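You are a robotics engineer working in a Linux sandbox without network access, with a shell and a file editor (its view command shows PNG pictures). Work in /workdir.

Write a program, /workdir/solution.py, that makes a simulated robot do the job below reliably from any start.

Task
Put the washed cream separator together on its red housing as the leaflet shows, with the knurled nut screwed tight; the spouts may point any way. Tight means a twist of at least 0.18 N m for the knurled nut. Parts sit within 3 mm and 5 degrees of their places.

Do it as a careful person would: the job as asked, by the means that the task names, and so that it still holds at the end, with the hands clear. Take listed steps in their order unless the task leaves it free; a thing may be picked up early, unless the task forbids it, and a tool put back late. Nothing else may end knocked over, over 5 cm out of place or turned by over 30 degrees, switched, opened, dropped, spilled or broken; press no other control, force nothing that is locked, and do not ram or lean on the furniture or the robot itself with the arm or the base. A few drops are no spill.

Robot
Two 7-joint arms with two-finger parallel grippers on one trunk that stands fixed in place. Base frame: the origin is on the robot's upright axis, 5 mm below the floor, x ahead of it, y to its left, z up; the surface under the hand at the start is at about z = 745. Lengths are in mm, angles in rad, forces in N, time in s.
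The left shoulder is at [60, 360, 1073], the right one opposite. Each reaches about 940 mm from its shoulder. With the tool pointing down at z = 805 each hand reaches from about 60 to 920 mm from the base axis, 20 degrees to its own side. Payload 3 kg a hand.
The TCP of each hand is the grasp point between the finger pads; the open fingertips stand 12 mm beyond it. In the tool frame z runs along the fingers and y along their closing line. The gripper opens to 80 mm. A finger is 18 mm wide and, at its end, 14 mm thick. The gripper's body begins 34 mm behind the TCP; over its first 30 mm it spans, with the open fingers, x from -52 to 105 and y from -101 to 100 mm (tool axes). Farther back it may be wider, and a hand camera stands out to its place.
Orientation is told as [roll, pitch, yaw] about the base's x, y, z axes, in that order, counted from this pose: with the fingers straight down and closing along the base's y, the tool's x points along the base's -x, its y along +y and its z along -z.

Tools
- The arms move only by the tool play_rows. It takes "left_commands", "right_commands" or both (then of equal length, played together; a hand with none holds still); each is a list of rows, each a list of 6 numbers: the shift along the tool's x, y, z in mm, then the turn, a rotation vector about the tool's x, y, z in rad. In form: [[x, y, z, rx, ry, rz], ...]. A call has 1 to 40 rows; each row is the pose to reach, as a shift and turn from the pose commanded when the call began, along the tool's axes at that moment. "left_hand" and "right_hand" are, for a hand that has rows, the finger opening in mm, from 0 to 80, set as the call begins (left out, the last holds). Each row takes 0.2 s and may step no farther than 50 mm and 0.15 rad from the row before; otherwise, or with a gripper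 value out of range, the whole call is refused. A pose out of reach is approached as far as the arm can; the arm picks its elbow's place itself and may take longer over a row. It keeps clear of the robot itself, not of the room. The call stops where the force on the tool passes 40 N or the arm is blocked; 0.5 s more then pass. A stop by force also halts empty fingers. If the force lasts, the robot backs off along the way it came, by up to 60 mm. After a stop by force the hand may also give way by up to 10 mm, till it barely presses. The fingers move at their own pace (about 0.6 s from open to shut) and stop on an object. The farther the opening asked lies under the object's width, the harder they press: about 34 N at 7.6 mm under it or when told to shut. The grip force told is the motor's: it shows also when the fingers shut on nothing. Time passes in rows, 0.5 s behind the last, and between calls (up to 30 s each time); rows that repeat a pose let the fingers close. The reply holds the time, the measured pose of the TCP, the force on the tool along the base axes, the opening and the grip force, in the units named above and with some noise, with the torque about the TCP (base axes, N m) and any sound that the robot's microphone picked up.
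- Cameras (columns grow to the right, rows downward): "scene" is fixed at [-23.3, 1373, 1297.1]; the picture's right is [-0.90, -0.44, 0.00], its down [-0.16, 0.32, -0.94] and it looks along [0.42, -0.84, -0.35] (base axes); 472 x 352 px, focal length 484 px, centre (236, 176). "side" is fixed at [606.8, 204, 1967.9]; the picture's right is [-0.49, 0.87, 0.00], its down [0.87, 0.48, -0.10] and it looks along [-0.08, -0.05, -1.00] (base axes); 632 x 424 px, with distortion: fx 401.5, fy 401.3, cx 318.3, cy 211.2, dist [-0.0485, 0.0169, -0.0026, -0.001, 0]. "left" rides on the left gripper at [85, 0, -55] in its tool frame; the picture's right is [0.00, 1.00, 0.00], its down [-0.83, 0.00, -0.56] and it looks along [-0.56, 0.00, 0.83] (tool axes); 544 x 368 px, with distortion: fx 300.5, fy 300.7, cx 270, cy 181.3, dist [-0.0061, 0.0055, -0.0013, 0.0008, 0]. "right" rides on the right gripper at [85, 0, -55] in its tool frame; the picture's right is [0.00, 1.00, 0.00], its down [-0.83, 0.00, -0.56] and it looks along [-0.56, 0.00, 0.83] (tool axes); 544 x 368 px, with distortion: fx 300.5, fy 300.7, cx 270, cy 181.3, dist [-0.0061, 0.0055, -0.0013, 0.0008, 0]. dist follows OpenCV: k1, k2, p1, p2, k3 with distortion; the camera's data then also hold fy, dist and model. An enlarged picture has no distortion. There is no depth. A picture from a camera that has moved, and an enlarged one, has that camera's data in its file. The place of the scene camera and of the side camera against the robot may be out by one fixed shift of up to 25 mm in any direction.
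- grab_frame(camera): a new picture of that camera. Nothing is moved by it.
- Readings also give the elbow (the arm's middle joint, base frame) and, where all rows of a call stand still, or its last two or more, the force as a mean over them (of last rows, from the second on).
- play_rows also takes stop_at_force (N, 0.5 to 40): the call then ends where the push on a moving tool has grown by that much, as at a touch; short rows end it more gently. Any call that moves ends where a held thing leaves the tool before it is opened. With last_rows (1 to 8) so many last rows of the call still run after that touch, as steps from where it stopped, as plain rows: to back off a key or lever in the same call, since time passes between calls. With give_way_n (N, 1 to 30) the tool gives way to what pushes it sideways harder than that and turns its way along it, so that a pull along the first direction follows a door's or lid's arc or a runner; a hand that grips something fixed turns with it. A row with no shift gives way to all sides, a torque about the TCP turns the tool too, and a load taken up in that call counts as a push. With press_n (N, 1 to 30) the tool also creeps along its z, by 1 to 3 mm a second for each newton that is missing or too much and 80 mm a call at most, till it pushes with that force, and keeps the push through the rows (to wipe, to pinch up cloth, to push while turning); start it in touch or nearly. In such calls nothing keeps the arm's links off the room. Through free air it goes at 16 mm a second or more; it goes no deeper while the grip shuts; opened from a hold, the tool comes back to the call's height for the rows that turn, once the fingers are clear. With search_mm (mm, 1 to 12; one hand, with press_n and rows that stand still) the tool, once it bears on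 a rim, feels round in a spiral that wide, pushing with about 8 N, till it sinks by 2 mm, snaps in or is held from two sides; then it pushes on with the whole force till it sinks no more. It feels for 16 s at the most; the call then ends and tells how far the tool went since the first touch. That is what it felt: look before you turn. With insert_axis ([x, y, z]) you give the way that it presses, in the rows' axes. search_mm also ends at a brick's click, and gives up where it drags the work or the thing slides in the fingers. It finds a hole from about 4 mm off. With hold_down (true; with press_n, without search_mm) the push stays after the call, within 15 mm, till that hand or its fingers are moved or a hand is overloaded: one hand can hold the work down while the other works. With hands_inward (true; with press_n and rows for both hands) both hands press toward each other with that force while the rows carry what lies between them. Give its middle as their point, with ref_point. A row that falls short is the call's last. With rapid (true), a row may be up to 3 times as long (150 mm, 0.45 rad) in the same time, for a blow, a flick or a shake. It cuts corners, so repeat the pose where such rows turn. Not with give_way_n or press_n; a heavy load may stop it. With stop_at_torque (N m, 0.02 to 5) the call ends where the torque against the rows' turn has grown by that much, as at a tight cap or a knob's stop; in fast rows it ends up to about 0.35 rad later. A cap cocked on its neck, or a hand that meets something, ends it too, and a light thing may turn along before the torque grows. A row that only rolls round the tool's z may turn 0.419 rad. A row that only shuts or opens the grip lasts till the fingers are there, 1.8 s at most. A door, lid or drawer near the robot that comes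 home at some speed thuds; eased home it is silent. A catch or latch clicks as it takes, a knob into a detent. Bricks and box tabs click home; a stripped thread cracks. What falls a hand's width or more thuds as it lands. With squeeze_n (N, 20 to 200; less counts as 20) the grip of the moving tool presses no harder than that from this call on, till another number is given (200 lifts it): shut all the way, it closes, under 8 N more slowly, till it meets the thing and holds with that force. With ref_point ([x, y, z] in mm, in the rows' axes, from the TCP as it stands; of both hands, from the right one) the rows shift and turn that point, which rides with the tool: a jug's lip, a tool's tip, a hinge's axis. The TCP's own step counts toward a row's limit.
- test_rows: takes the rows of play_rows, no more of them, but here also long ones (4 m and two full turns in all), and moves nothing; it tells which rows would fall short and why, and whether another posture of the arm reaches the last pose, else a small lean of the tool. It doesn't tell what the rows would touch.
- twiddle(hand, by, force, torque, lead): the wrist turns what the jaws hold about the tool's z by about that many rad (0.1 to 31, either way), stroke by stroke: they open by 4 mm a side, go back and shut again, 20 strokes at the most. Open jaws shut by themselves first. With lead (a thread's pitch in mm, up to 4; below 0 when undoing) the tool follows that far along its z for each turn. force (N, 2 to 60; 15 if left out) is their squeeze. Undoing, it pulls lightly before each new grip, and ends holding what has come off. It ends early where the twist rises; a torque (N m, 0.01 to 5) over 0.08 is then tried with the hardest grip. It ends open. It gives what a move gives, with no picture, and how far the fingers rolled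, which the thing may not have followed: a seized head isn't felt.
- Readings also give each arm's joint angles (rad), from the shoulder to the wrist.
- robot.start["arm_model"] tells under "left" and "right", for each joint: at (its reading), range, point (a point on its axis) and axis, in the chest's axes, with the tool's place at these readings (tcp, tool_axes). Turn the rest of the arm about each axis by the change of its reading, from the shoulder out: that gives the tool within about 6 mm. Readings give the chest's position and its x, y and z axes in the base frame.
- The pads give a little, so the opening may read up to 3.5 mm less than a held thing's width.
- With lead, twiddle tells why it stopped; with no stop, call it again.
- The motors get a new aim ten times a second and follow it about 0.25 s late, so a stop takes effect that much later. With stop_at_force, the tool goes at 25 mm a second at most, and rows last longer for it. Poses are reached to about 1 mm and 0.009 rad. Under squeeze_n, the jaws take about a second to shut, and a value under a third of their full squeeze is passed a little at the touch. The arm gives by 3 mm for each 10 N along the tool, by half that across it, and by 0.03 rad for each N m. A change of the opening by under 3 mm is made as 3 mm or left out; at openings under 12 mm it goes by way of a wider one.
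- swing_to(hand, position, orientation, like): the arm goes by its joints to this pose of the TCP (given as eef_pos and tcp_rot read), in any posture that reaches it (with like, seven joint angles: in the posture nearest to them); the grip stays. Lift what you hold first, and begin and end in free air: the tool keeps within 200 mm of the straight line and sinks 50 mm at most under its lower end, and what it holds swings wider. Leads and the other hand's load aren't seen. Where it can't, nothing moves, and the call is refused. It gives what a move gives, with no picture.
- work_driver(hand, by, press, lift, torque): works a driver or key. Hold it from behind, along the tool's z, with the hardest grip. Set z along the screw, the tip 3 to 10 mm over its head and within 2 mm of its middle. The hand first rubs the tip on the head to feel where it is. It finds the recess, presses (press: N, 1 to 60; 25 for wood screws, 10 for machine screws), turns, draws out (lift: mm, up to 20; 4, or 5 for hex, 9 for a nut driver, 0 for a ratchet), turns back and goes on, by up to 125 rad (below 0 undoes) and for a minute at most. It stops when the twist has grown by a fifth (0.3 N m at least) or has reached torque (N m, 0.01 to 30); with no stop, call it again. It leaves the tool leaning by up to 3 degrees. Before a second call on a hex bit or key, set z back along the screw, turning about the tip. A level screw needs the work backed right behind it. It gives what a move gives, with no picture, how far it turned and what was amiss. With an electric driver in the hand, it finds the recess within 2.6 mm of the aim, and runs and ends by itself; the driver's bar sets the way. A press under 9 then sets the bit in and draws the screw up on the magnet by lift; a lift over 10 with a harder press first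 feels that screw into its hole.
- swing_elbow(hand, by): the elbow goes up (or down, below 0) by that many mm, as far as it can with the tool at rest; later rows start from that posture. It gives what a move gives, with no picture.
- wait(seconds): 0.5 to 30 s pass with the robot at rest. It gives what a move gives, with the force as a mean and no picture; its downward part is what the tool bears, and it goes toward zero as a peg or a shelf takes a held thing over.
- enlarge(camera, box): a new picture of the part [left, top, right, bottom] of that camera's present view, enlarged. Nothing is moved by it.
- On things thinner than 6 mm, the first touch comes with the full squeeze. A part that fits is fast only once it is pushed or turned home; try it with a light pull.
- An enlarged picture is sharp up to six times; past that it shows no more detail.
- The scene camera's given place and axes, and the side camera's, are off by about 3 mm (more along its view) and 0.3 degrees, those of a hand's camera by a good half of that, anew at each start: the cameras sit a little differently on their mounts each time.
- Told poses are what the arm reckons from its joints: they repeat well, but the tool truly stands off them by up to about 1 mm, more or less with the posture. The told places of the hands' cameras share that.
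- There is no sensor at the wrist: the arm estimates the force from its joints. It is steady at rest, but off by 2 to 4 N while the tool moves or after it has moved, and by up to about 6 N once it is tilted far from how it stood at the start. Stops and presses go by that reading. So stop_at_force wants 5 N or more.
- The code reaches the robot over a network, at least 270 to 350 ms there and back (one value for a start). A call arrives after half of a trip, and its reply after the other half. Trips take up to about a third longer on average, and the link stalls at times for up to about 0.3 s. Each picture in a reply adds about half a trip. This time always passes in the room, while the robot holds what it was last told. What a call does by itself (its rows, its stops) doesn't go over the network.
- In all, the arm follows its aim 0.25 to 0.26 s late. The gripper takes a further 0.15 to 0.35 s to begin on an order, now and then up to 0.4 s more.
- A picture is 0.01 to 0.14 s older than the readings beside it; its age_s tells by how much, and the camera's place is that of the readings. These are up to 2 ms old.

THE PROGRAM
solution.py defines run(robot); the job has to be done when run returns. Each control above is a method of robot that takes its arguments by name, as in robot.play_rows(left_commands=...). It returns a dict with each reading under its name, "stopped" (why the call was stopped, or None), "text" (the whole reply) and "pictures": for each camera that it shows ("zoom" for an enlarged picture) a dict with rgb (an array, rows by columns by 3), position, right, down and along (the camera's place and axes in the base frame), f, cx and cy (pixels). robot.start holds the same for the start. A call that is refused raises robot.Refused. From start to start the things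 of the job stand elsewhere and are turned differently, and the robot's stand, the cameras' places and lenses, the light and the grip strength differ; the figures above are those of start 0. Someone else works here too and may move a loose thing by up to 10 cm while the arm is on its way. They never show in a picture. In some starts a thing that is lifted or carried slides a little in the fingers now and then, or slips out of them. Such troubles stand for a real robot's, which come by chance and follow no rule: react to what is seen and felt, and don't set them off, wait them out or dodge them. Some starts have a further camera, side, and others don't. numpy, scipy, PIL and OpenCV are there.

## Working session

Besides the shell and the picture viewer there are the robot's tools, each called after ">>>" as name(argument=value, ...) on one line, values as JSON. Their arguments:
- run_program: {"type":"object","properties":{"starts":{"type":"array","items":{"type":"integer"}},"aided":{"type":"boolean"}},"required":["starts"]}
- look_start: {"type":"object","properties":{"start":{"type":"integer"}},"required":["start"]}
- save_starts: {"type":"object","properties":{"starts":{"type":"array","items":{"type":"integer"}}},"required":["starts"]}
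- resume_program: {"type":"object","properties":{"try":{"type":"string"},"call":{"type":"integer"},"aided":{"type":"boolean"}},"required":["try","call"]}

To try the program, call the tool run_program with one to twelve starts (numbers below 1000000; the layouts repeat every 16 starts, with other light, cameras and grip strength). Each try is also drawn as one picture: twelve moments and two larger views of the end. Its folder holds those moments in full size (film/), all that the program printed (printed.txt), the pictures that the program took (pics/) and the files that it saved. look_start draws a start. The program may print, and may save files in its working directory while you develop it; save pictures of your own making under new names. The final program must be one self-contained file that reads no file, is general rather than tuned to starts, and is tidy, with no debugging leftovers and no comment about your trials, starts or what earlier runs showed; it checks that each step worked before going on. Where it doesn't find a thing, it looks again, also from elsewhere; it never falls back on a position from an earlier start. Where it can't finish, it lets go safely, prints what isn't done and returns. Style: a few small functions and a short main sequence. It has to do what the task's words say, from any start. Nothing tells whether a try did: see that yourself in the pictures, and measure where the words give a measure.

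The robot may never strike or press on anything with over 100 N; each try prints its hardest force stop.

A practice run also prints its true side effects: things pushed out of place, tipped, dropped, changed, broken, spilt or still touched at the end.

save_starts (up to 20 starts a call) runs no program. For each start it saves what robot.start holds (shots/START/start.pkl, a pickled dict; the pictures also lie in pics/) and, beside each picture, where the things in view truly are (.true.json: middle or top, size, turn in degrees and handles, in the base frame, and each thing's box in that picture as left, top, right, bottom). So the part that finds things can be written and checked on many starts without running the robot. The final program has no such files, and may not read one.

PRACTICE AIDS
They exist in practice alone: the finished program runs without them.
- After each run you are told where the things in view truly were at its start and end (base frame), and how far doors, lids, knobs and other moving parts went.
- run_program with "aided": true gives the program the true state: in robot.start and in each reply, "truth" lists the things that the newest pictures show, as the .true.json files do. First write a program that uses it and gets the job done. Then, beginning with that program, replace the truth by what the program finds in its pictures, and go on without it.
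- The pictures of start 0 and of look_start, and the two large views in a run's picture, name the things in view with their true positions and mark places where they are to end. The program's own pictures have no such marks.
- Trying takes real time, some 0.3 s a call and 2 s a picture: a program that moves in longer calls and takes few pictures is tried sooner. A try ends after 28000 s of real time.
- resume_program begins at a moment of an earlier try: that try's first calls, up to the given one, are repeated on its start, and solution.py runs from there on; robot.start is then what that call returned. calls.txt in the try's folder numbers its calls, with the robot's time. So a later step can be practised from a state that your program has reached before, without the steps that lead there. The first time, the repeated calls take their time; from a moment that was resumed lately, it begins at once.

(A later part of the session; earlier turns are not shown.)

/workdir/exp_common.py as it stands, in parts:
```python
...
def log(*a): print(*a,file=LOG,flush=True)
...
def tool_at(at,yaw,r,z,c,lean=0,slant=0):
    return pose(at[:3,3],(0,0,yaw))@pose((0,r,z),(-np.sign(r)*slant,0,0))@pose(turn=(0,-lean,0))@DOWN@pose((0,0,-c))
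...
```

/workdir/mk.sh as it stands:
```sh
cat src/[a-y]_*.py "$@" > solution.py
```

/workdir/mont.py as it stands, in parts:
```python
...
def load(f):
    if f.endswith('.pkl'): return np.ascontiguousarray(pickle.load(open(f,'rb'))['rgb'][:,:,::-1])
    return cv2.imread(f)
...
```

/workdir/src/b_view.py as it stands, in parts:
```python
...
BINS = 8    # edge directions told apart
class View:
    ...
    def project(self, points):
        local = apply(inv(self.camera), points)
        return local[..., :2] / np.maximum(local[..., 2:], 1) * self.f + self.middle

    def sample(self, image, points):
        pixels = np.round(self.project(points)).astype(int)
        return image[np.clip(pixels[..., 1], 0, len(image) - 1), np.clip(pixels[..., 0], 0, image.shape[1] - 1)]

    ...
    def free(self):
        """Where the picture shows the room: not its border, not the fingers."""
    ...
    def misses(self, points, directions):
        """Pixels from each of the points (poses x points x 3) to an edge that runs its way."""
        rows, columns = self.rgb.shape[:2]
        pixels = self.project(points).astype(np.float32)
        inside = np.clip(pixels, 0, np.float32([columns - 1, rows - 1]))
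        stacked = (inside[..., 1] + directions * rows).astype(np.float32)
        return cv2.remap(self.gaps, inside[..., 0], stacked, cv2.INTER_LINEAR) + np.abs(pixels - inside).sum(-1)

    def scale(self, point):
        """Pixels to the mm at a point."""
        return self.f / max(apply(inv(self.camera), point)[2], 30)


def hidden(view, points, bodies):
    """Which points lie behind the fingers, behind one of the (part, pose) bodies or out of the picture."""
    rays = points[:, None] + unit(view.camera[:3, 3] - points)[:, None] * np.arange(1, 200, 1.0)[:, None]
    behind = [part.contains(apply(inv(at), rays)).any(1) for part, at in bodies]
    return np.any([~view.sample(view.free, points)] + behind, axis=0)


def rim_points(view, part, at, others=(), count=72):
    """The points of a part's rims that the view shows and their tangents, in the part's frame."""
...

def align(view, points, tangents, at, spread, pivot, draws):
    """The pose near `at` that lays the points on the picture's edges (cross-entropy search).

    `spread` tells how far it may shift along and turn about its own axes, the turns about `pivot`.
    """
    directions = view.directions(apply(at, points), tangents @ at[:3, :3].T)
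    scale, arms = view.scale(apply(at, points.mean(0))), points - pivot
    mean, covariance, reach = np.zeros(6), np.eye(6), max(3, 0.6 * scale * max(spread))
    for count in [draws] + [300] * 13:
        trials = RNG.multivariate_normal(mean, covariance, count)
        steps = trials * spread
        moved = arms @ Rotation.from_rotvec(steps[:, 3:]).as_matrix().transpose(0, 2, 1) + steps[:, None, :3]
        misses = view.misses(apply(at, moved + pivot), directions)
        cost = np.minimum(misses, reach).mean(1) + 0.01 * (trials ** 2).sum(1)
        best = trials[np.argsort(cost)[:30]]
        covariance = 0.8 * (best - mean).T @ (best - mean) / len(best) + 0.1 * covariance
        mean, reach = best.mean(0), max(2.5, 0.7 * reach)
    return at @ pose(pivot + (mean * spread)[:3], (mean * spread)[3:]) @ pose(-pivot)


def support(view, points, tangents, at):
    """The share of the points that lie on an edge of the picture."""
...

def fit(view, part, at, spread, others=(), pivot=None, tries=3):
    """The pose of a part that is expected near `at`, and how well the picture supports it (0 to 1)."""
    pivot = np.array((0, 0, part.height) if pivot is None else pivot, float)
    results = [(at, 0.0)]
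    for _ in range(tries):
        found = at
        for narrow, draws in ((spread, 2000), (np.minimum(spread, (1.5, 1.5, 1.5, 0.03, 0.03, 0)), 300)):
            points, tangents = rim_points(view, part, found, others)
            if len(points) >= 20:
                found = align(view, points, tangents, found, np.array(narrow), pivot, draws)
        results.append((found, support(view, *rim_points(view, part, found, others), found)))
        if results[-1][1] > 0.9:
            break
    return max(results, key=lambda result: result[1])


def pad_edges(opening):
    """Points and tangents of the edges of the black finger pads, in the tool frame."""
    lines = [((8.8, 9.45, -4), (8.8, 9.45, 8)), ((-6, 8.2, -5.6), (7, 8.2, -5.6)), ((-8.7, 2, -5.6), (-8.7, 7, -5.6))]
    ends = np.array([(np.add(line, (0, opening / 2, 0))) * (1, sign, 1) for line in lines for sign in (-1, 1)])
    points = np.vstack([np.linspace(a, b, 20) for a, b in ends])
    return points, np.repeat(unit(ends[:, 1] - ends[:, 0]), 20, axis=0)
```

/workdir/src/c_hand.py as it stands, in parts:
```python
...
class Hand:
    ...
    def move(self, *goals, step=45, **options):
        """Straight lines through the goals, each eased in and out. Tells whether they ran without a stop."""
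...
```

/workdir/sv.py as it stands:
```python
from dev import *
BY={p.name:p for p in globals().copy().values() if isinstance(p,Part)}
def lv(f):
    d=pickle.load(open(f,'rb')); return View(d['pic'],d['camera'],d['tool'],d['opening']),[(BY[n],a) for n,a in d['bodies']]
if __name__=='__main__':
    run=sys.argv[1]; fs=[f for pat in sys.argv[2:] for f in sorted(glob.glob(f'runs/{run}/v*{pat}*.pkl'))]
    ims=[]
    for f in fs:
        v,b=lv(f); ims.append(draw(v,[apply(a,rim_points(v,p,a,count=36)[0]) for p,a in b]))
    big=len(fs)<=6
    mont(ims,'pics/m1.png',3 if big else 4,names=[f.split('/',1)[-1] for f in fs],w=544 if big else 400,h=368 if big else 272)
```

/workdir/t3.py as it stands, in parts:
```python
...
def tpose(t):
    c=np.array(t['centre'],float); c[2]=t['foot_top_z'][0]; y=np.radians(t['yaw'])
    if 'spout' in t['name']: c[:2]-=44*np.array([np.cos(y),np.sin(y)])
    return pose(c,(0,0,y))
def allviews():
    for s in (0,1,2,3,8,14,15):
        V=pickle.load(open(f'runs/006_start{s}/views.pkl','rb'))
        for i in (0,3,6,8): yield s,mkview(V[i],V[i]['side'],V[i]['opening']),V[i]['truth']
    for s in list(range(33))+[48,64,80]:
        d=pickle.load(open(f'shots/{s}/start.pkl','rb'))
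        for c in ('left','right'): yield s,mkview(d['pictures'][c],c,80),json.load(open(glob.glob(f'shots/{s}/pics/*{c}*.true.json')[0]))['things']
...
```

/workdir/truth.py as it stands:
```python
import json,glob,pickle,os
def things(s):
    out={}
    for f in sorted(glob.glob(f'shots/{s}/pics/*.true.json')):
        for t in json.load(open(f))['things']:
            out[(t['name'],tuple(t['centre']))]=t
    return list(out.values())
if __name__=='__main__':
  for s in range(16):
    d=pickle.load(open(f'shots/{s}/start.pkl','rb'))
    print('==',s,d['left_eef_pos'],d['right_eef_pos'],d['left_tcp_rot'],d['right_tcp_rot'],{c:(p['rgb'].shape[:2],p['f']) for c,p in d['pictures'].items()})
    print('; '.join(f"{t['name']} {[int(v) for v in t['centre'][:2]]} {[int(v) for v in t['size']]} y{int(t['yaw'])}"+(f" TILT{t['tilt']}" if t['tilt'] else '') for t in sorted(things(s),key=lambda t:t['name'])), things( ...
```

```bash
cd /workdir && mkdir -p old && cp -r src old/src1 && cat > src/a_parts.py <<'EOF'
"""Assemble the cream separator on its red housing, in the leaflet's order.

Every part is a solid of revolution. The hand cameras find it by fitting its circular
edges: on the table, again in the fingers, and once more on its seat.
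Poses are 4 x 4 matrices in the base frame (mm); a part's origin is the middle of its foot.
"""
from dataclasses import dataclass, field
from functools import cached_property
from itertools import combinations_with_replacement, product

import cv2
import numpy as np
from scipy.spatial.transform import Rotation

RNG = np.random.default_rng(0)


class Trouble(Exception):
    """A step did not work."""


# ---------------------------------------------------------------- poses

def pose(place=(0, 0, 0), turn=(0, 0, 0)):
    matrix = np.eye(4)
    matrix[:3, :3], matrix[:3, 3] = Rotation.from_rotvec(turn).as_matrix(), place
    return matrix


def apply(matrix, points):
    return np.asarray(points) @ matrix[:3, :3].T + matrix[:3, 3]


def raised(matrix, by):
    return pose((0, 0, by)) @ matrix


def turn_of(matrix):
    return Rotation.from_matrix(matrix[:3, :3]).as_rotvec()


def tilt_of(matrix):
    return np.arccos(np.clip(matrix[2, 2], -1, 1))


def unit(vectors):
    return vectors / np.maximum(np.linalg.norm(vectors, axis=-1, keepdims=True), 1e-9)


def apart(a, b):
    """Level distance between two poses."""
    return np.hypot(*(a - b)[:2, 3])


def circles(rims, count):
    """Points and tangents of level circles, given as (radius, height)."""
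    angle = np.linspace(0, 2 * np.pi, count, endpoint=False)
    outward = np.column_stack([np.cos(angle), np.sin(angle), 0 * angle])
    return np.vstack([outward * r + (0, 0, z) for r, z in rims]), np.tile(np.cross((0, 0, 1), outward), (len(rims), 1))


inv = np.linalg.inv
DOWN = pose(turn=(0, np.pi, 0))


# ---------------------------------------------------------------- the parts

@dataclass
class Grip:
    radius: float           # of the wall that is pinched; 0 for a grip across the middle
    height: float           # of the contact on the part
    beyond: float           # how far beyond the TCP the contact lies
    width: float            # what the opening reads with the part held
    opening: float
    lean: float = 0.5       # the most that the tool may lean to gain reach
    slant: float = 0.0      # of the wall


@dataclass(eq=False)
class Part:
    name: str
    outline: list           # cross-section, as (radius, height)
    rims: list              # the circles that show as edges
    grip: Grip = None
    hues: tuple = None      # None for grey, white and black
    cord: float = 0.0       # radius of a round section about the rims

    @property
    def radius(self):
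        return max(r for r, _ in self.outline)

    @property
    def height(self):
        return max(z for _, z in self.outline)

    @cached_property
    def section(self):
        """Signed distance to the outline, at four cells to the mm, from 40 mm under the foot."""
        solid = np.zeros((900, 640), np.uint8)
        cv2.fillPoly(solid, [np.round(np.add(self.outline, (0, 40)) * 4).astype(np.int32)], 1)
        return (cv2.distanceTransform(1 - solid, cv2.DIST_L2, 5) - cv2.distanceTransform(solid, cv2.DIST_L2, 5)) / 4

    def distances(self, points):
        row = np.clip((points[..., 2] + 40) * 4 + 0.5, 0, 899).astype(int)
        return self.section[row, np.clip(np.hypot(points[..., 0], points[..., 1]) * 4 + 0.5, 0, 639).astype(int)]


RED, ORANGE, YELLOW, BLUE = (-20, 18), (10, 37), (32, 70), (190, 240)
HOUSING = Part("housing", [(0, 0), (80, 0), (80, 30), (60, 85), (60, 115), (55, 115), (55, 85), (16, 85), (16, 93),
                           (5, 93), (5, 107), (3, 111), (0, 111)], [(60, 115), (55, 115), (16, 93), (3, 111)], hues=RED)
BASE = Part("bowl base", [(0, 0), (37.8, 0), (37.8, 15.5), (35, 15.5), (35, 6), (24, 6), (13, 21), (10, 21), (10, 66),
                          (8, 68), (8, 84), (6.3, 86), (0, 86)],
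            [(37.8, 14.8), (24.2, 6), (4.6, 86), (37.8, 0)], Grip(0, 55, 3, 19.6, 40))
RING = Part("rubber ring", [(29, 2.4), (31.5, 0), (34, 2.4), (31.5, 4.8)],
            [(31.4, 2.4)], Grip(31.4, 2.4, 9, 5.4, 16, lean=0.6), cord=2.4)
DISC = Part("cone disc", [(26, 0), (27.7, 0.5), (16.1, 15.2), (14.6, 15.2), (14.6, 19), (10.8, 19), (10.8, 13.5),
                          (15, 13.5)],
            [(10.8, 19), (14.6, 19), (27.7, 0.5)], Grip(0, 17.5, 10.5, 28, 46, lean=0.1))
NECKED = Part("necked disc", [(26, 0), (27.7, 0.5), (14.5, 16.5), (14.5, 33), (10.8, 33), (10.8, 14), (15, 14)],
              [(10.8, 33), (14.5, 33), (27.7, 0.5)], Grip(0, 26, 5, 28.7, 46, lean=0.3))
HOOD = Part("bowl hood", [(31, 0), (34, 0), (34, 26), (19, 46), (19, 62), (8.7, 62), (8.7, 58), (16, 58), (16, 45),
                          (31, 25)],
            [(8.7, 62), (19, 62), (19, 46), (34, 26), (34, 0)], Grip(0, 54, 6, 37.4, 56, lean=0.3))
NUT = Part("knurled nut", [(8.2, 0), (16, 0), (16, 12), (8.2, 12)],
           [(8.2, 12), (16, 12), (16.2, 0)], Grip(0, 8, 6, 31.5, 46, lean=0.3), YELLOW)
SKIM = Part("skim milk spout", [(42, 0), (54, 0), (54, 7), (58, 7), (58, 37), (55, 37), (55, 10), (42, 10), (42, 21),
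                                (33.7, 33), (31.3, 33), (39, 21)],
            [(58, 37), (55, 37), (31.3, 33), (58, 7)], Grip(56.5, 34, 8.5, 3.4, 12, lean=0.3), BLUE)
CREAM = Part("cream spout", [(35, 0), (54, 0), (54, 7), (58, 7), (58, 45), (55, 45), (55, 10), (35, 10), (25.5, 24),
                             (23, 24), (32, 10)],
             [(58, 45), (55, 45), (23, 24), (58, 7)], Grip(56.5, 37, 4, 3.4, 14, lean=0.3), YELLOW)
CHAMBER = Part("float chamber", [(5, 7), (51, 7), (51, 0), (54, 0), (54, 4), (58, 4), (58, 43), (55, 43), (55, 10),
                                 (32, 10), (32, 29), (29, 29), (29, 10), (5, 10)],
               [(58, 43), (55, 43), (32, 29), (29, 29)], Grip(56.5, 35, 4, 3.2, 14, lean=0.3))
FLOAT = Part("float", [(0, 0), (24, 0), (26, 3), (26, 14), (22, 17), (7, 17), (7, 29), (0, 29)],
             [(26, 14), (7, 29), (26, 3)], Grip(0, 24, 7, 13, 26, lean=0.2), ORANGE)
TANK = Part("milk tank", [(4.5, 6), (51, 6), (51, 0), (54, 0), (54, 7), (58, 7), (92.3, 38), (110.3, 115),
                          (115.2, 115), (115.2, 118), (107.2, 118), (89.5, 38.5), (55.5, 9), (4.5, 9)],
            [(115.2, 118), (107.2, 118), (4.5, 9), (89.5, 38.5), (92.3, 38)],
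            Grip(104.3, 98, 3, 3.6, 30, lean=0, slant=0.235))
PIPE = Part("pipe", [(0, 56), (13, 56), (13, 146), (0, 146)], [])

# The leaflet's steps: each part, and the height of its seat over the housing's foot.
STEPS = [(BASE, 93), (RING, 99), (DISC, 102), (DISC, 108), (DISC, 114), (DISC, 120), (NECKED, 126), (HOOD, 103),
         (NUT, 165.5), (SKIM, 108), (CREAM, 138), (CHAMBER, 179), (FLOAT, 189), (TANK, 215)]


@dataclass(eq=False)
class Thing:
    """A part at a pose, and the share of its edges that a picture showed there."""
    part: Part
    at: np.ndarray
    support: float = 0.0
    pipes: list = field(default_factory=list)

    @property
    def top(self):
        return self.at[2, 3] + self.part.height

    def distances(self, points):
        return self.part.distances(apply(inv(self.at), points))


EOF
python - <<'EOF'
s=open('/workdir/src/b_view.py').read()
a=s.index('def hidden(');b=s.index('def align(')
s=s[:a]+'''def rim_points(view, thing, others=()):
    """Points and tangents, in the thing's frame, of those of its rims that the view shows."""
    points, tangents = circles(thing.part.rims, 720)
    steps = view.project(apply(thing.at, points + tangents)) - view.project(apply(thing.at, points))
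    weights = np.sqrt(np.linalg.norm(steps, axis=1) * np.hypot(*points[:, :2].T))
    weights = np.cumsum(weights * view.sample(view.free, apply(thing.at, points)))
    chosen = np.unique(np.searchsorted(weights, np.linspace(0, weights[-1], 240)))
    points, tangents = points[chosen], tangents[chosen]
    if thing.part.cord:
        aside = unit(np.cross(tangents, points - (inv(thing.at) @ view.camera)[:3, 3]))
        points = points + thing.part.cord * aside * np.resize((1, -1), (len(points), 1))
    placed = apply(thing.at, points)
    rays = placed[:, None] + unit(view.camera[:3, 3] - placed)[:, None] * np.arange(1, 200)[:, None]
    open_rays = [body.distances(rays).min(1) > -0.4 for body in (thing, *others)]
    shown = np.all([view.sample(view.free, placed), *open_rays], axis=0)
    return points[shown], tangents[shown]


'''+s[b:]
a=s.index('def fit(');b=s.index('def pad_edges(')
s=s[:a]+'''def fit(view, thing, spread, others=(), pivot=None):
    """The thing as the picture shows it, near where it is expected."""
    pivot = np.array((0, 0, thing.part.height) if pivot is None else pivot, float)
    results = []
    while len(results) < 3 and not any(result.support > 0.9 for result in results):
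        found = Thing(thing.part, thing.at)
        for narrow, draws in ((spread, 2000), (np.minimum(spread, (1.5, 1.5, 3, 0.03, 0.03, 0)), 300)):
            points, tangents = rim_points(view, found, others)
            if len(points) >= 20:
                found.at = align(view, points, tangents, found.at, np.array(narrow), pivot, draws)
        found.support = support(view, *rim_points(view, found, others), found.at)
        results.append(found)
    return max(results, key=lambda result: result.support)


def candidates(view, part, level):
    """Where the picture may show a part that stands at that level, the likeliest first."""
    pixels = np.argwhere(view.free[::2, ::2] & (cv2.blur(view.coloured(part), (25, 25))[::2, ::2] > 0.08))[:, ::-1] * 2
    rays = np.column_stack([(pixels - view.middle) / view.f, np.ones(len(pixels))]) @ view.camera[:3, :3].T
    rays = rays[unit(rays)[:, 2] < -0.45]
    places = view.camera[:3, 3] + rays * (level + part.height - view.camera[2, 3]) / rays[:, 2:] - (0, 0, part.height)
    rims = {(r + side * part.cord, z) for r, z in part.rims[:3] for side in (-1, 1)}
    for count, kept in ((7, 1500), (32, 300)):
        points, tangents = circles(rims, count)
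        scores = np.concatenate([[]] + [view.likeness(places[i:i + 5000, None] + points, tangents)
                                        for i in range(0, len(places), 5000)])
        best = np.argsort(-scores)[:kept]
        places, scores = places[best], scores[best]
    peaks = []
    for place, score in zip(places, scores):
        if all(np.linalg.norm(place - peak.at[:3, 3]) > part.radius for peak in peaks):
            peaks.append(Thing(part, pose(place), score))
    return peaks


def pipe_of(view, spout):
    """A spout's pipe lies the way that shows most of the spout's colour."""
    ways = [spout.at @ pose((0, 0, 14), (0, 0, a)) @ pose(turn=(0, np.pi / 2, 0)) for a in np.arange(0, 6.28, 0.05)]
    points = list(product((0,), (-7, 0, 7), range(70, 145, 5)))
    coloured = view.coloured(spout.part)
    return Thing(PIPE, max(ways, key=lambda way: view.sample(coloured, apply(way, points)).mean()))


'''+s[b:]
s=s.replace('''    def scale(self, point):''','''    def likeness(self, points, tangents):
        """For each set of points: how much more the picture's edges run along them than across."""
        directions = self.directions(points, tangents)
        along, across = (np.clip(1.2 - self.misses(points, (directions + turn) % BINS) / 2.5, 0, 1).mean(1)
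                         for turn in (0, BINS // 2))
        return along - 0.6 * across

    def coloured(self, part):
        """1 where the picture has the part's colour, else 0."""
        hue, saturation, _ = cv2.split(cv2.cvtColor(cv2.blur(np.float32(self.rgb), (3, 3)), cv2.COLOR_RGB2HSV))
        if not part.hues:
            return np.float32(saturation < 0.42)
        return np.float32((saturation > 0.42) & ((hue - part.hues[0]) % 360 < part.hues[1] - part.hues[0]))

    def scale(self, point):''')
open('/workdir/src/b_view.py','w').write(s)
EOF
cat > t4.py <<'EOF'
from t3 import *
G=defaultdict(list);B=defaultdict(list)
import itertools
t0=time.time()
for s,v,T in itertools.islice(allviews(),int(sys.argv[1]),28,2):
    z=min(t['foot_top_z'][0] for t in T if t['name'] in BY)
    for p in BY.values():
        if p is PIPE: continue
        C=candidates(v,p,z+(12 if p is RING else 0))
        if p is HOUSING: G[p.name]+=[c.support for c in C[:1]]; B[p.name]+=[c.support for c in C[1:2]]; continue
        for t in T:
            if t['name']==p.name and v.sample(v.free,apply(tpose(t),circles(p.rims,12)[0])).mean()>.95:
                G[p.name].append(max([c.support for c in C if apart(c.at,tpose(t))<9]+[0]))
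        B[p.name].append(max([c.support for c in C if all(apart(c.at,tpose(t))>BY[t['name']].radius+20 for t in T if t['name'] in BY)]+[0]))
print(time.time()-t0)
for k in G: print(k,len(G[k]),np.sort(G[k])[:5],'med %.2f'%np.median(G[k]),'false',np.sort(B[k])[-4:])
EOF
python t4.py 0 > o0 2>&1 & python t4.py 1 > o1 2>&1; wait; cat o0 o1
```

```text
21.900442361831665
housing 14 [0.16 0.16 0.17 0.2  0.24] med 0.59 false [0.17 0.23 0.26 0.32]
bowl base 12 [0.74 0.75 0.76 0.79 0.79] med 0.82 false [0.34 0.39 0.4  0.47]
rubber ring 4 [0.78 0.78 0.81 0.88] med 0.79 false [0.45 0.46 0.46 0.48]
cone disc 20 [0.69 0.69 0.74 0.74 0.74] med 0.79 false [0.44 0.46 0.46 0.51]
necked disc 10 [0.72 0.72 0.8  0.83 0.83] med 0.83 false [0.43 0.44 0.45 0.46]
bowl hood 10 [0.7  0.72 0.73 0.76 0.77] med 0.78 false [0.52 0.53 0.57 0.6 ]
knurled nut 7 [0.75 0.77 0.85 0.85 0.86] med 0.85 false [0.23 0.24 0.32 0.32]
float chamber 9 [0.87 0.88 0.88 0.88 0.9 ] med 0.90 false [0.51 0.53 0.54 0.57]
float 14 [0.53 0.61 0.62 0.63 0.68] med 0.75 false [0.35 0.36 0.44 0.44]
cream spout 1 [0.88] med 0.88 false [0.15 0.15 0.21 0.23]
milk tank 1 [0.77] med 0.77 false [0.29 0.29 0.29 0.3 ]
skim milk spout 1 [0.86] med 0.86 false [0.12 0.13 0.13 0.16]
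22.291853427886963
housing 14 [0.16 0.21 0.22 0.25 0.27] med 0.65 false [0.25 0.25 0.33 0.33]
cone disc 51 [0.7  0.7  0.73 0.75 0.75] med 0.85 false [0.54 0.6  0.62 0.62]
necked disc 13 [0.72 0.74 0.75 0.79 0.79] med 0.81 false [0.49 0.54 0.57 0.63]
knurled nut 10 [0.81 0.83 0.83 0.84 0.85] med 0.85 false [0.3  0.42 0.45 0.48]
cream spout 8 [0.88 0.89 0.89 0.89 0.91] med 0.90 false [0.22 0.24 0.29 0.39]
bowl base 11 [0.76 0.77 0.77 0.8  0.84] med 0.84 false [0.42 0.48 0.56 0.62]
rubber ring 4 [0.57 0.79 0.83 0.86] med 0.81 false [0.46 0.51 0.75 0.76]
skim milk spout 5 [0.58 0.61 0.8  0.91 0.92] med 0.80 false [0.18 0.21 0.21 0.31]
float chamber 6 [0.89 0.91 0.92 0.92 0.94] med 0.92 false [0.5  0.51 0.53 0.53]
float 2 [0.66 0.78] med 0.72 false [0.41 0.5  0.54 0.55]
bowl hood 2 [0.77 0.79] med 0.78 false [0.58 0.61 0.62 0.65]
```

```bash
cd /workdir && grep -l test_rows runs/*/solution.py; grep -h -i -A3 "fall\|would" runs/00[2-6]*/printed.txt | cut -c1-420 | head -20; python - <<'EOF'
from t3 import *
from truth import things
for s in range(16):
    T={}
    for k in (s,s+16):
        for t in things(k):
            if t['name'] in BY: T[(t['name'],round(t['centre'][0]/20),round(t['centre'][1]/20))]=t
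    o=sorted((int(min(np.hypot(*(tpose(t)[:2,3]-(60,y))) for y in (360,-360))),t['name'][-5:]) for t in T.values())
    d=pickle.load(open(f'shots/{s}/start.pkl','rb'))
    print(s,len(T),o[:2],o[-3:],np.int32(d['left_eef_pos']),np.int32(d['right_eef_pos']),d['left_tcp_rot'][2],d['chest position'][2])
EOF
```

```text
runs/002_start0/solution.py
{'stopped': None, 'text': 'right hand would fall short: row 2 (row 2: the arm is stretched; short by 643.0 mm and 0.0 rad; no clear posture reaches the last pose from here)', 'right hand would fall short': 'row 2 (row 2: the arm is stretched; short by 643.0 mm and 0.0 rad; no clear posture reaches the last pose from here)', 'truth': [{'name': 'bowl base', 'centre': [355.0, 213.0, 788.0], 'size': [76.0, 76.0, 86.0], '
0 14 [(329, ' base'), (331, ' disc')] [(658, ' ring'), (683, ' tank'), (684, 'spout')] [ 500  260 1040] [ 621 -194 1077] -0.001 1073.0
1 14 [(232, ' hood'), (268, 'float')] [(512, 'spout'), (588, ' disc'), (681, ' ring')] [ 591  157 1143] [ 489 -250 1126] 0.0 1073.0
2 14 [(410, 'float'), (421, ' hood')] [(758, ' tank'), (771, 'spout'), (826, ' ring')] [ 644  246 1090] [ 586 -308 1035] -0.002 1073.1
3 14 [(434, ' disc'), (446, ' disc')] [(732, 'spout'), (815, ' tank'), (845, ' ring')] [ 405   64 1074] [ 452 -333 1058] 0.0 1072.9
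4 14 [(257, ' disc'), (285, 'float')] [(572, ' ring'), (586, 'spout'), (655, ' tank')] [ 616  291 1148] [ 627 -274 1088] 0.002 1072.9
5 14 [(314, 'float'), (326, ' disc')] [(553, 'spout'), (602, 'spout'), (672, ' ring')] [ 551  177 1062] [ 572 -289 1136] 0.0 1073.1
6 14 [(508, ' disc'), (536, ' disc')] [(801, 'spout'), (822, ' tank'), (862, ' ring')] [ 564  140 1047] [ 576 -261 1144] 0.002 1073.1
7 14 [(423, ' disc'), (476, 'float')] [(760, ' tank'), (786, 'spout'), (863, ' ring')] [ 535  183 1078] [ 552 -250 1125] 0.0 1072.9
8 14 [(465, 'float'), (484, ' hood')] [(761, ' tank'), (777, ' ring'), (786, 'spout')] [ 519  338 1085] [ 633 -243 1056] -0.002 1073.2
9 14 [(416, ' disc'), (426, ' disc')] [(762, ' tank'), (780, ' disc'), (816, ' ring')] [ 597  259 1088] [ 583 -319 1136] 0.0 1073.2
10 14 [(471, ' disc'), (520, ' disc')] [(735, 'spout'), (807, ' ring'), (834, ' tank')] [ 508   97 1128] [ 434 -313 1102] 0.0 1072.9
11 15 [(490, 'float'), (541, ' hood')] [(799, 'spout'), (809, ' ring'), (818, 'spout')] [ 545  204 1127] [ 512 -233 1057] 0.0 1073.0
12 14 [(460, ' hood'), (493, 'float')] [(799, ' ring'), (825, 'd nut'), (843, 'spout')] [ 658  218 1115] [ 459 -270 1088] 0.0 1073.1
13 14 [(303, ' disc'), (319, ' disc')] [(605, 'd nut'), (620, ' tank'), (677, ' ring')] [ 576  165 1065] [ 478 -248 1070] 0.0 1073.1
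14 14 [(232, 'float'), (340, ' hood')] [(623, ' disc'), (680, 'd nut'), (729, ' ring')] [ 576  -42 1131] [ 437 -476 1060] 0.0 1073.0
15 16 [(481, ' hood'), (485, 'float')] [(744, 'd nut'), (823, ' ring'), (837, 'spout')] [ 497  141 1033] [ 607 -258 1031] -0.003 1073.0
```

```bash
cd /workdir && cat > exp8.py <<'EOF'
def wrist(h,T):
    f=apply(T,(0,0,-207)); d=h.shoulder-f; d=unit(d-T[:3,2]*(d@T[:3,2])); return np.linalg.norm(f+88*d-h.shoulder)
def test(h,poses):
    rows=[[*c[:3,3],*turn_of(c)] for c in (inv(h.aim)@p for p in poses)]
    return h.robot.test_rows(**{h.side+'_commands':np.array(rows).tolist()})
def run(robot):
    L=Hand(robot,'left'); L.move(pose((400,420,1050))@DOWN)
    log(test(L,[raised(L.aim,10)]))
    for d,leans in ((170,(0,-.3)),(200,(0,-.2,-.3)),(232,(0,-.1,-.2,-.3)),(257,(0,-.1)),(285,(0,)),(310,(0,)),(785,(0,)),(795,(0,)),(805,(0,.1)),(815,(.1,)),(863,(.3,.4,.5,.6)),(880,(.5,.6))):
        for lean in leans:
            T=tool_at(pose((60+d,360,745)),0,0,17,10,lean); U=raised(T,60); V=raised(T,200)
            log(d,lean,int(wrist(L,T)),int(wrist(L,U)),int(wrist(L,V)),test(L,[V,U,T])['text'][:230])
EOF
sh mk.sh exp_common.py exp8.py
```

```text
(no output)
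```

>>> run_program(starts=[0], aided=true)

```text
start 0: the program ran to its end; ended at 13 s after 26 calls; force stops 0; side effects: none; picture: runs/016_start0/film.png
truly, at the start (base frame, mm): bowl base middle [355.0, 213.0, 788.0], turned -92.0 degrees; rubber ring middle [713.0, 275.0, 759.0], turned -90.0 degrees; cone disc middle [417.0, 93.0, 754.0], turned 5.0 degrees; cone disc middle [545.0, -368.0, 754.0], turned 120.0 degrees; cone disc middle [365.0, -117.0, 754.0], turned -76.0 degrees; cone disc middle [359.0, -216.0, 754.0], turned -20.0 degrees; necked disc middle [374.0, -8.0, 761.0], turned 154.0 degrees; bowl hood middle [348.0, 665.0, 776.0], turned 97.0 degrees; skim milk spout middle [646.0, -44.0, 763.0], turned -87.0 degrees; cream spout middle [540.0, -139.0, 767.0], turned 94.0 degrees; float chamber middle [441.0, 362.0, 766.0], turned -64.0 degrees; float middle [455.0, 516.0, 759.0], turned 28.0 degrees; milk tank middle [715.0, 556.0, 804.0], turned 108.0 degrees; knurled nut middle [544.0, 51.0, 751.0], turned -90.0 degrees; leaflet middle [856.0, -161.0, 877.0], turned -96.0 degrees; ring rest middle [713.0, 275.0, 751.0], turned 0.0 degrees
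truly, at the end (base frame, mm): bowl base middle [355.0, 213.0, 788.0], turned -92.0 degrees; rubber ring middle [713.0, 275.0, 759.0], turned -90.0 degrees; cone disc middle [417.0, 93.0, 754.0], turned 5.0 degrees; cone disc middle [545.0, -368.0, 754.0], turned 120.0 degrees; cone disc middle [365.0, -117.0, 754.0], turned -76.0 degrees; cone disc middle [359.0, -216.0, 754.0], turned -20.0 degrees; necked disc middle [374.0, -8.0, 761.0], turned 154.0 degrees; bowl hood middle [348.0, 665.0, 776.0], turned 97.0 degrees; skim milk spout middle [646.0, -44.0, 763.0], turned -87.0 degrees; cream spout middle [540.0, -139.0, 767.0], turned 94.0 degrees; float chamber middle [441.0, 362.0, 766.0], turned -64.0 degrees; float middle [455.0, 516.0, 759.0], turned 28.0 degrees; milk tank middle [715.0, 556.0, 804.0], turned 108.0 degrees; knurled nut middle [544.0, 51.0, 751.0], turned -90.0 degrees; leaflet middle [856.0, -161.0, 877.0], turned -96.0 degrees
```

```bash
cd /workdir && cut -c1-200 runs/016_start0/log.txt | sed 's/left hand would fall short//'
```

```text
{'stopped': None, 'text': 'every row is in reach', 'every row is in reach': '', 'truth': [{'name': 'bowl base', 'centre': [355.0, 213.0, 788.0], 'size': [76.0, 76.0, 86.0], 'yaw': -92.0, 'tilt': 0, 'f
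170 0 124 88 134 : row 1, 2, 3 (row 1: joint 2, 4 at its end (1 is at the shoulder); short by 51.0 mm and 0.0 rad; no clear posture reaches the last pose from here; it does w
170 -0.3 168 151 193 : row 1, 2, 3 (row 1: the arm would meet the robot's body; short by 15.0 mm and 0.017 rad; another posture of the arm reaches the last pose)
200 0 146 117 154 : row 1, 2, 3 (row 1: the arm would meet the robot's body; short by 37.0 mm and 0.0 rad; no clear posture reaches the last pose from here; it does with the 
200 -0.2 176 158 196 : row 2, 3 (row 2: joint 2, 4 at its end (1 is at the shoulder); short by 89.0 mm and 0.0 rad; another posture of the arm reaches the last pose)
200 -0.3 196 180 217 every row is in reach
232 0 171 147 178 : row 2, 3 (row 2: joint 2, 4 at its end (1 is at the shoulder); short by 129.0 mm and 0.0 rad; another posture of the arm reaches the last pose)
232 -0.1 187 168 201 : row 2, 3 (row 2: joint 2, 4 at its end (1 is at the shoulder); short by 47.0 mm and 0.0 rad; another posture of the arm reaches the last pose)
232 -0.2 205 190 223 every row is in reach
232 -0.3 225 212 244 every row is in reach
257 0 193 172 199 every row is in reach
257 -0.1 209 192 222 every row is in reach
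285 0 218 199 223 every row is in reach
310 0 241 224 246 every row is in reach
785 0 703 697 705 every row is in reach
795 0 713 707 714 every row is in reach
805 0 723 717 724 : row 1, 3 (row 1: the arm is stretched; short by 6.0 mm and 0.0 rad; no clear posture reaches the last pose from here; it does with the tool turned by [0.0
805 0.1 703 697 702 every row is in reach
815 0.1 713 707 712 every row is in reach
863 0.3 726 718 718 : row 3 (row 3: the arm is stretched; short by 30.0 mm and 0.0 rad; no clear posture reaches the last pose from here)
863 0.4 712 702 699 every row is in reach
863 0.5 700 689 682 every row is in reach
863 0.6 692 678 668 every row is in reach
880 0.5 717 706 699 every row is in reach
880 0.6 708 695 685 every row is in reach
```

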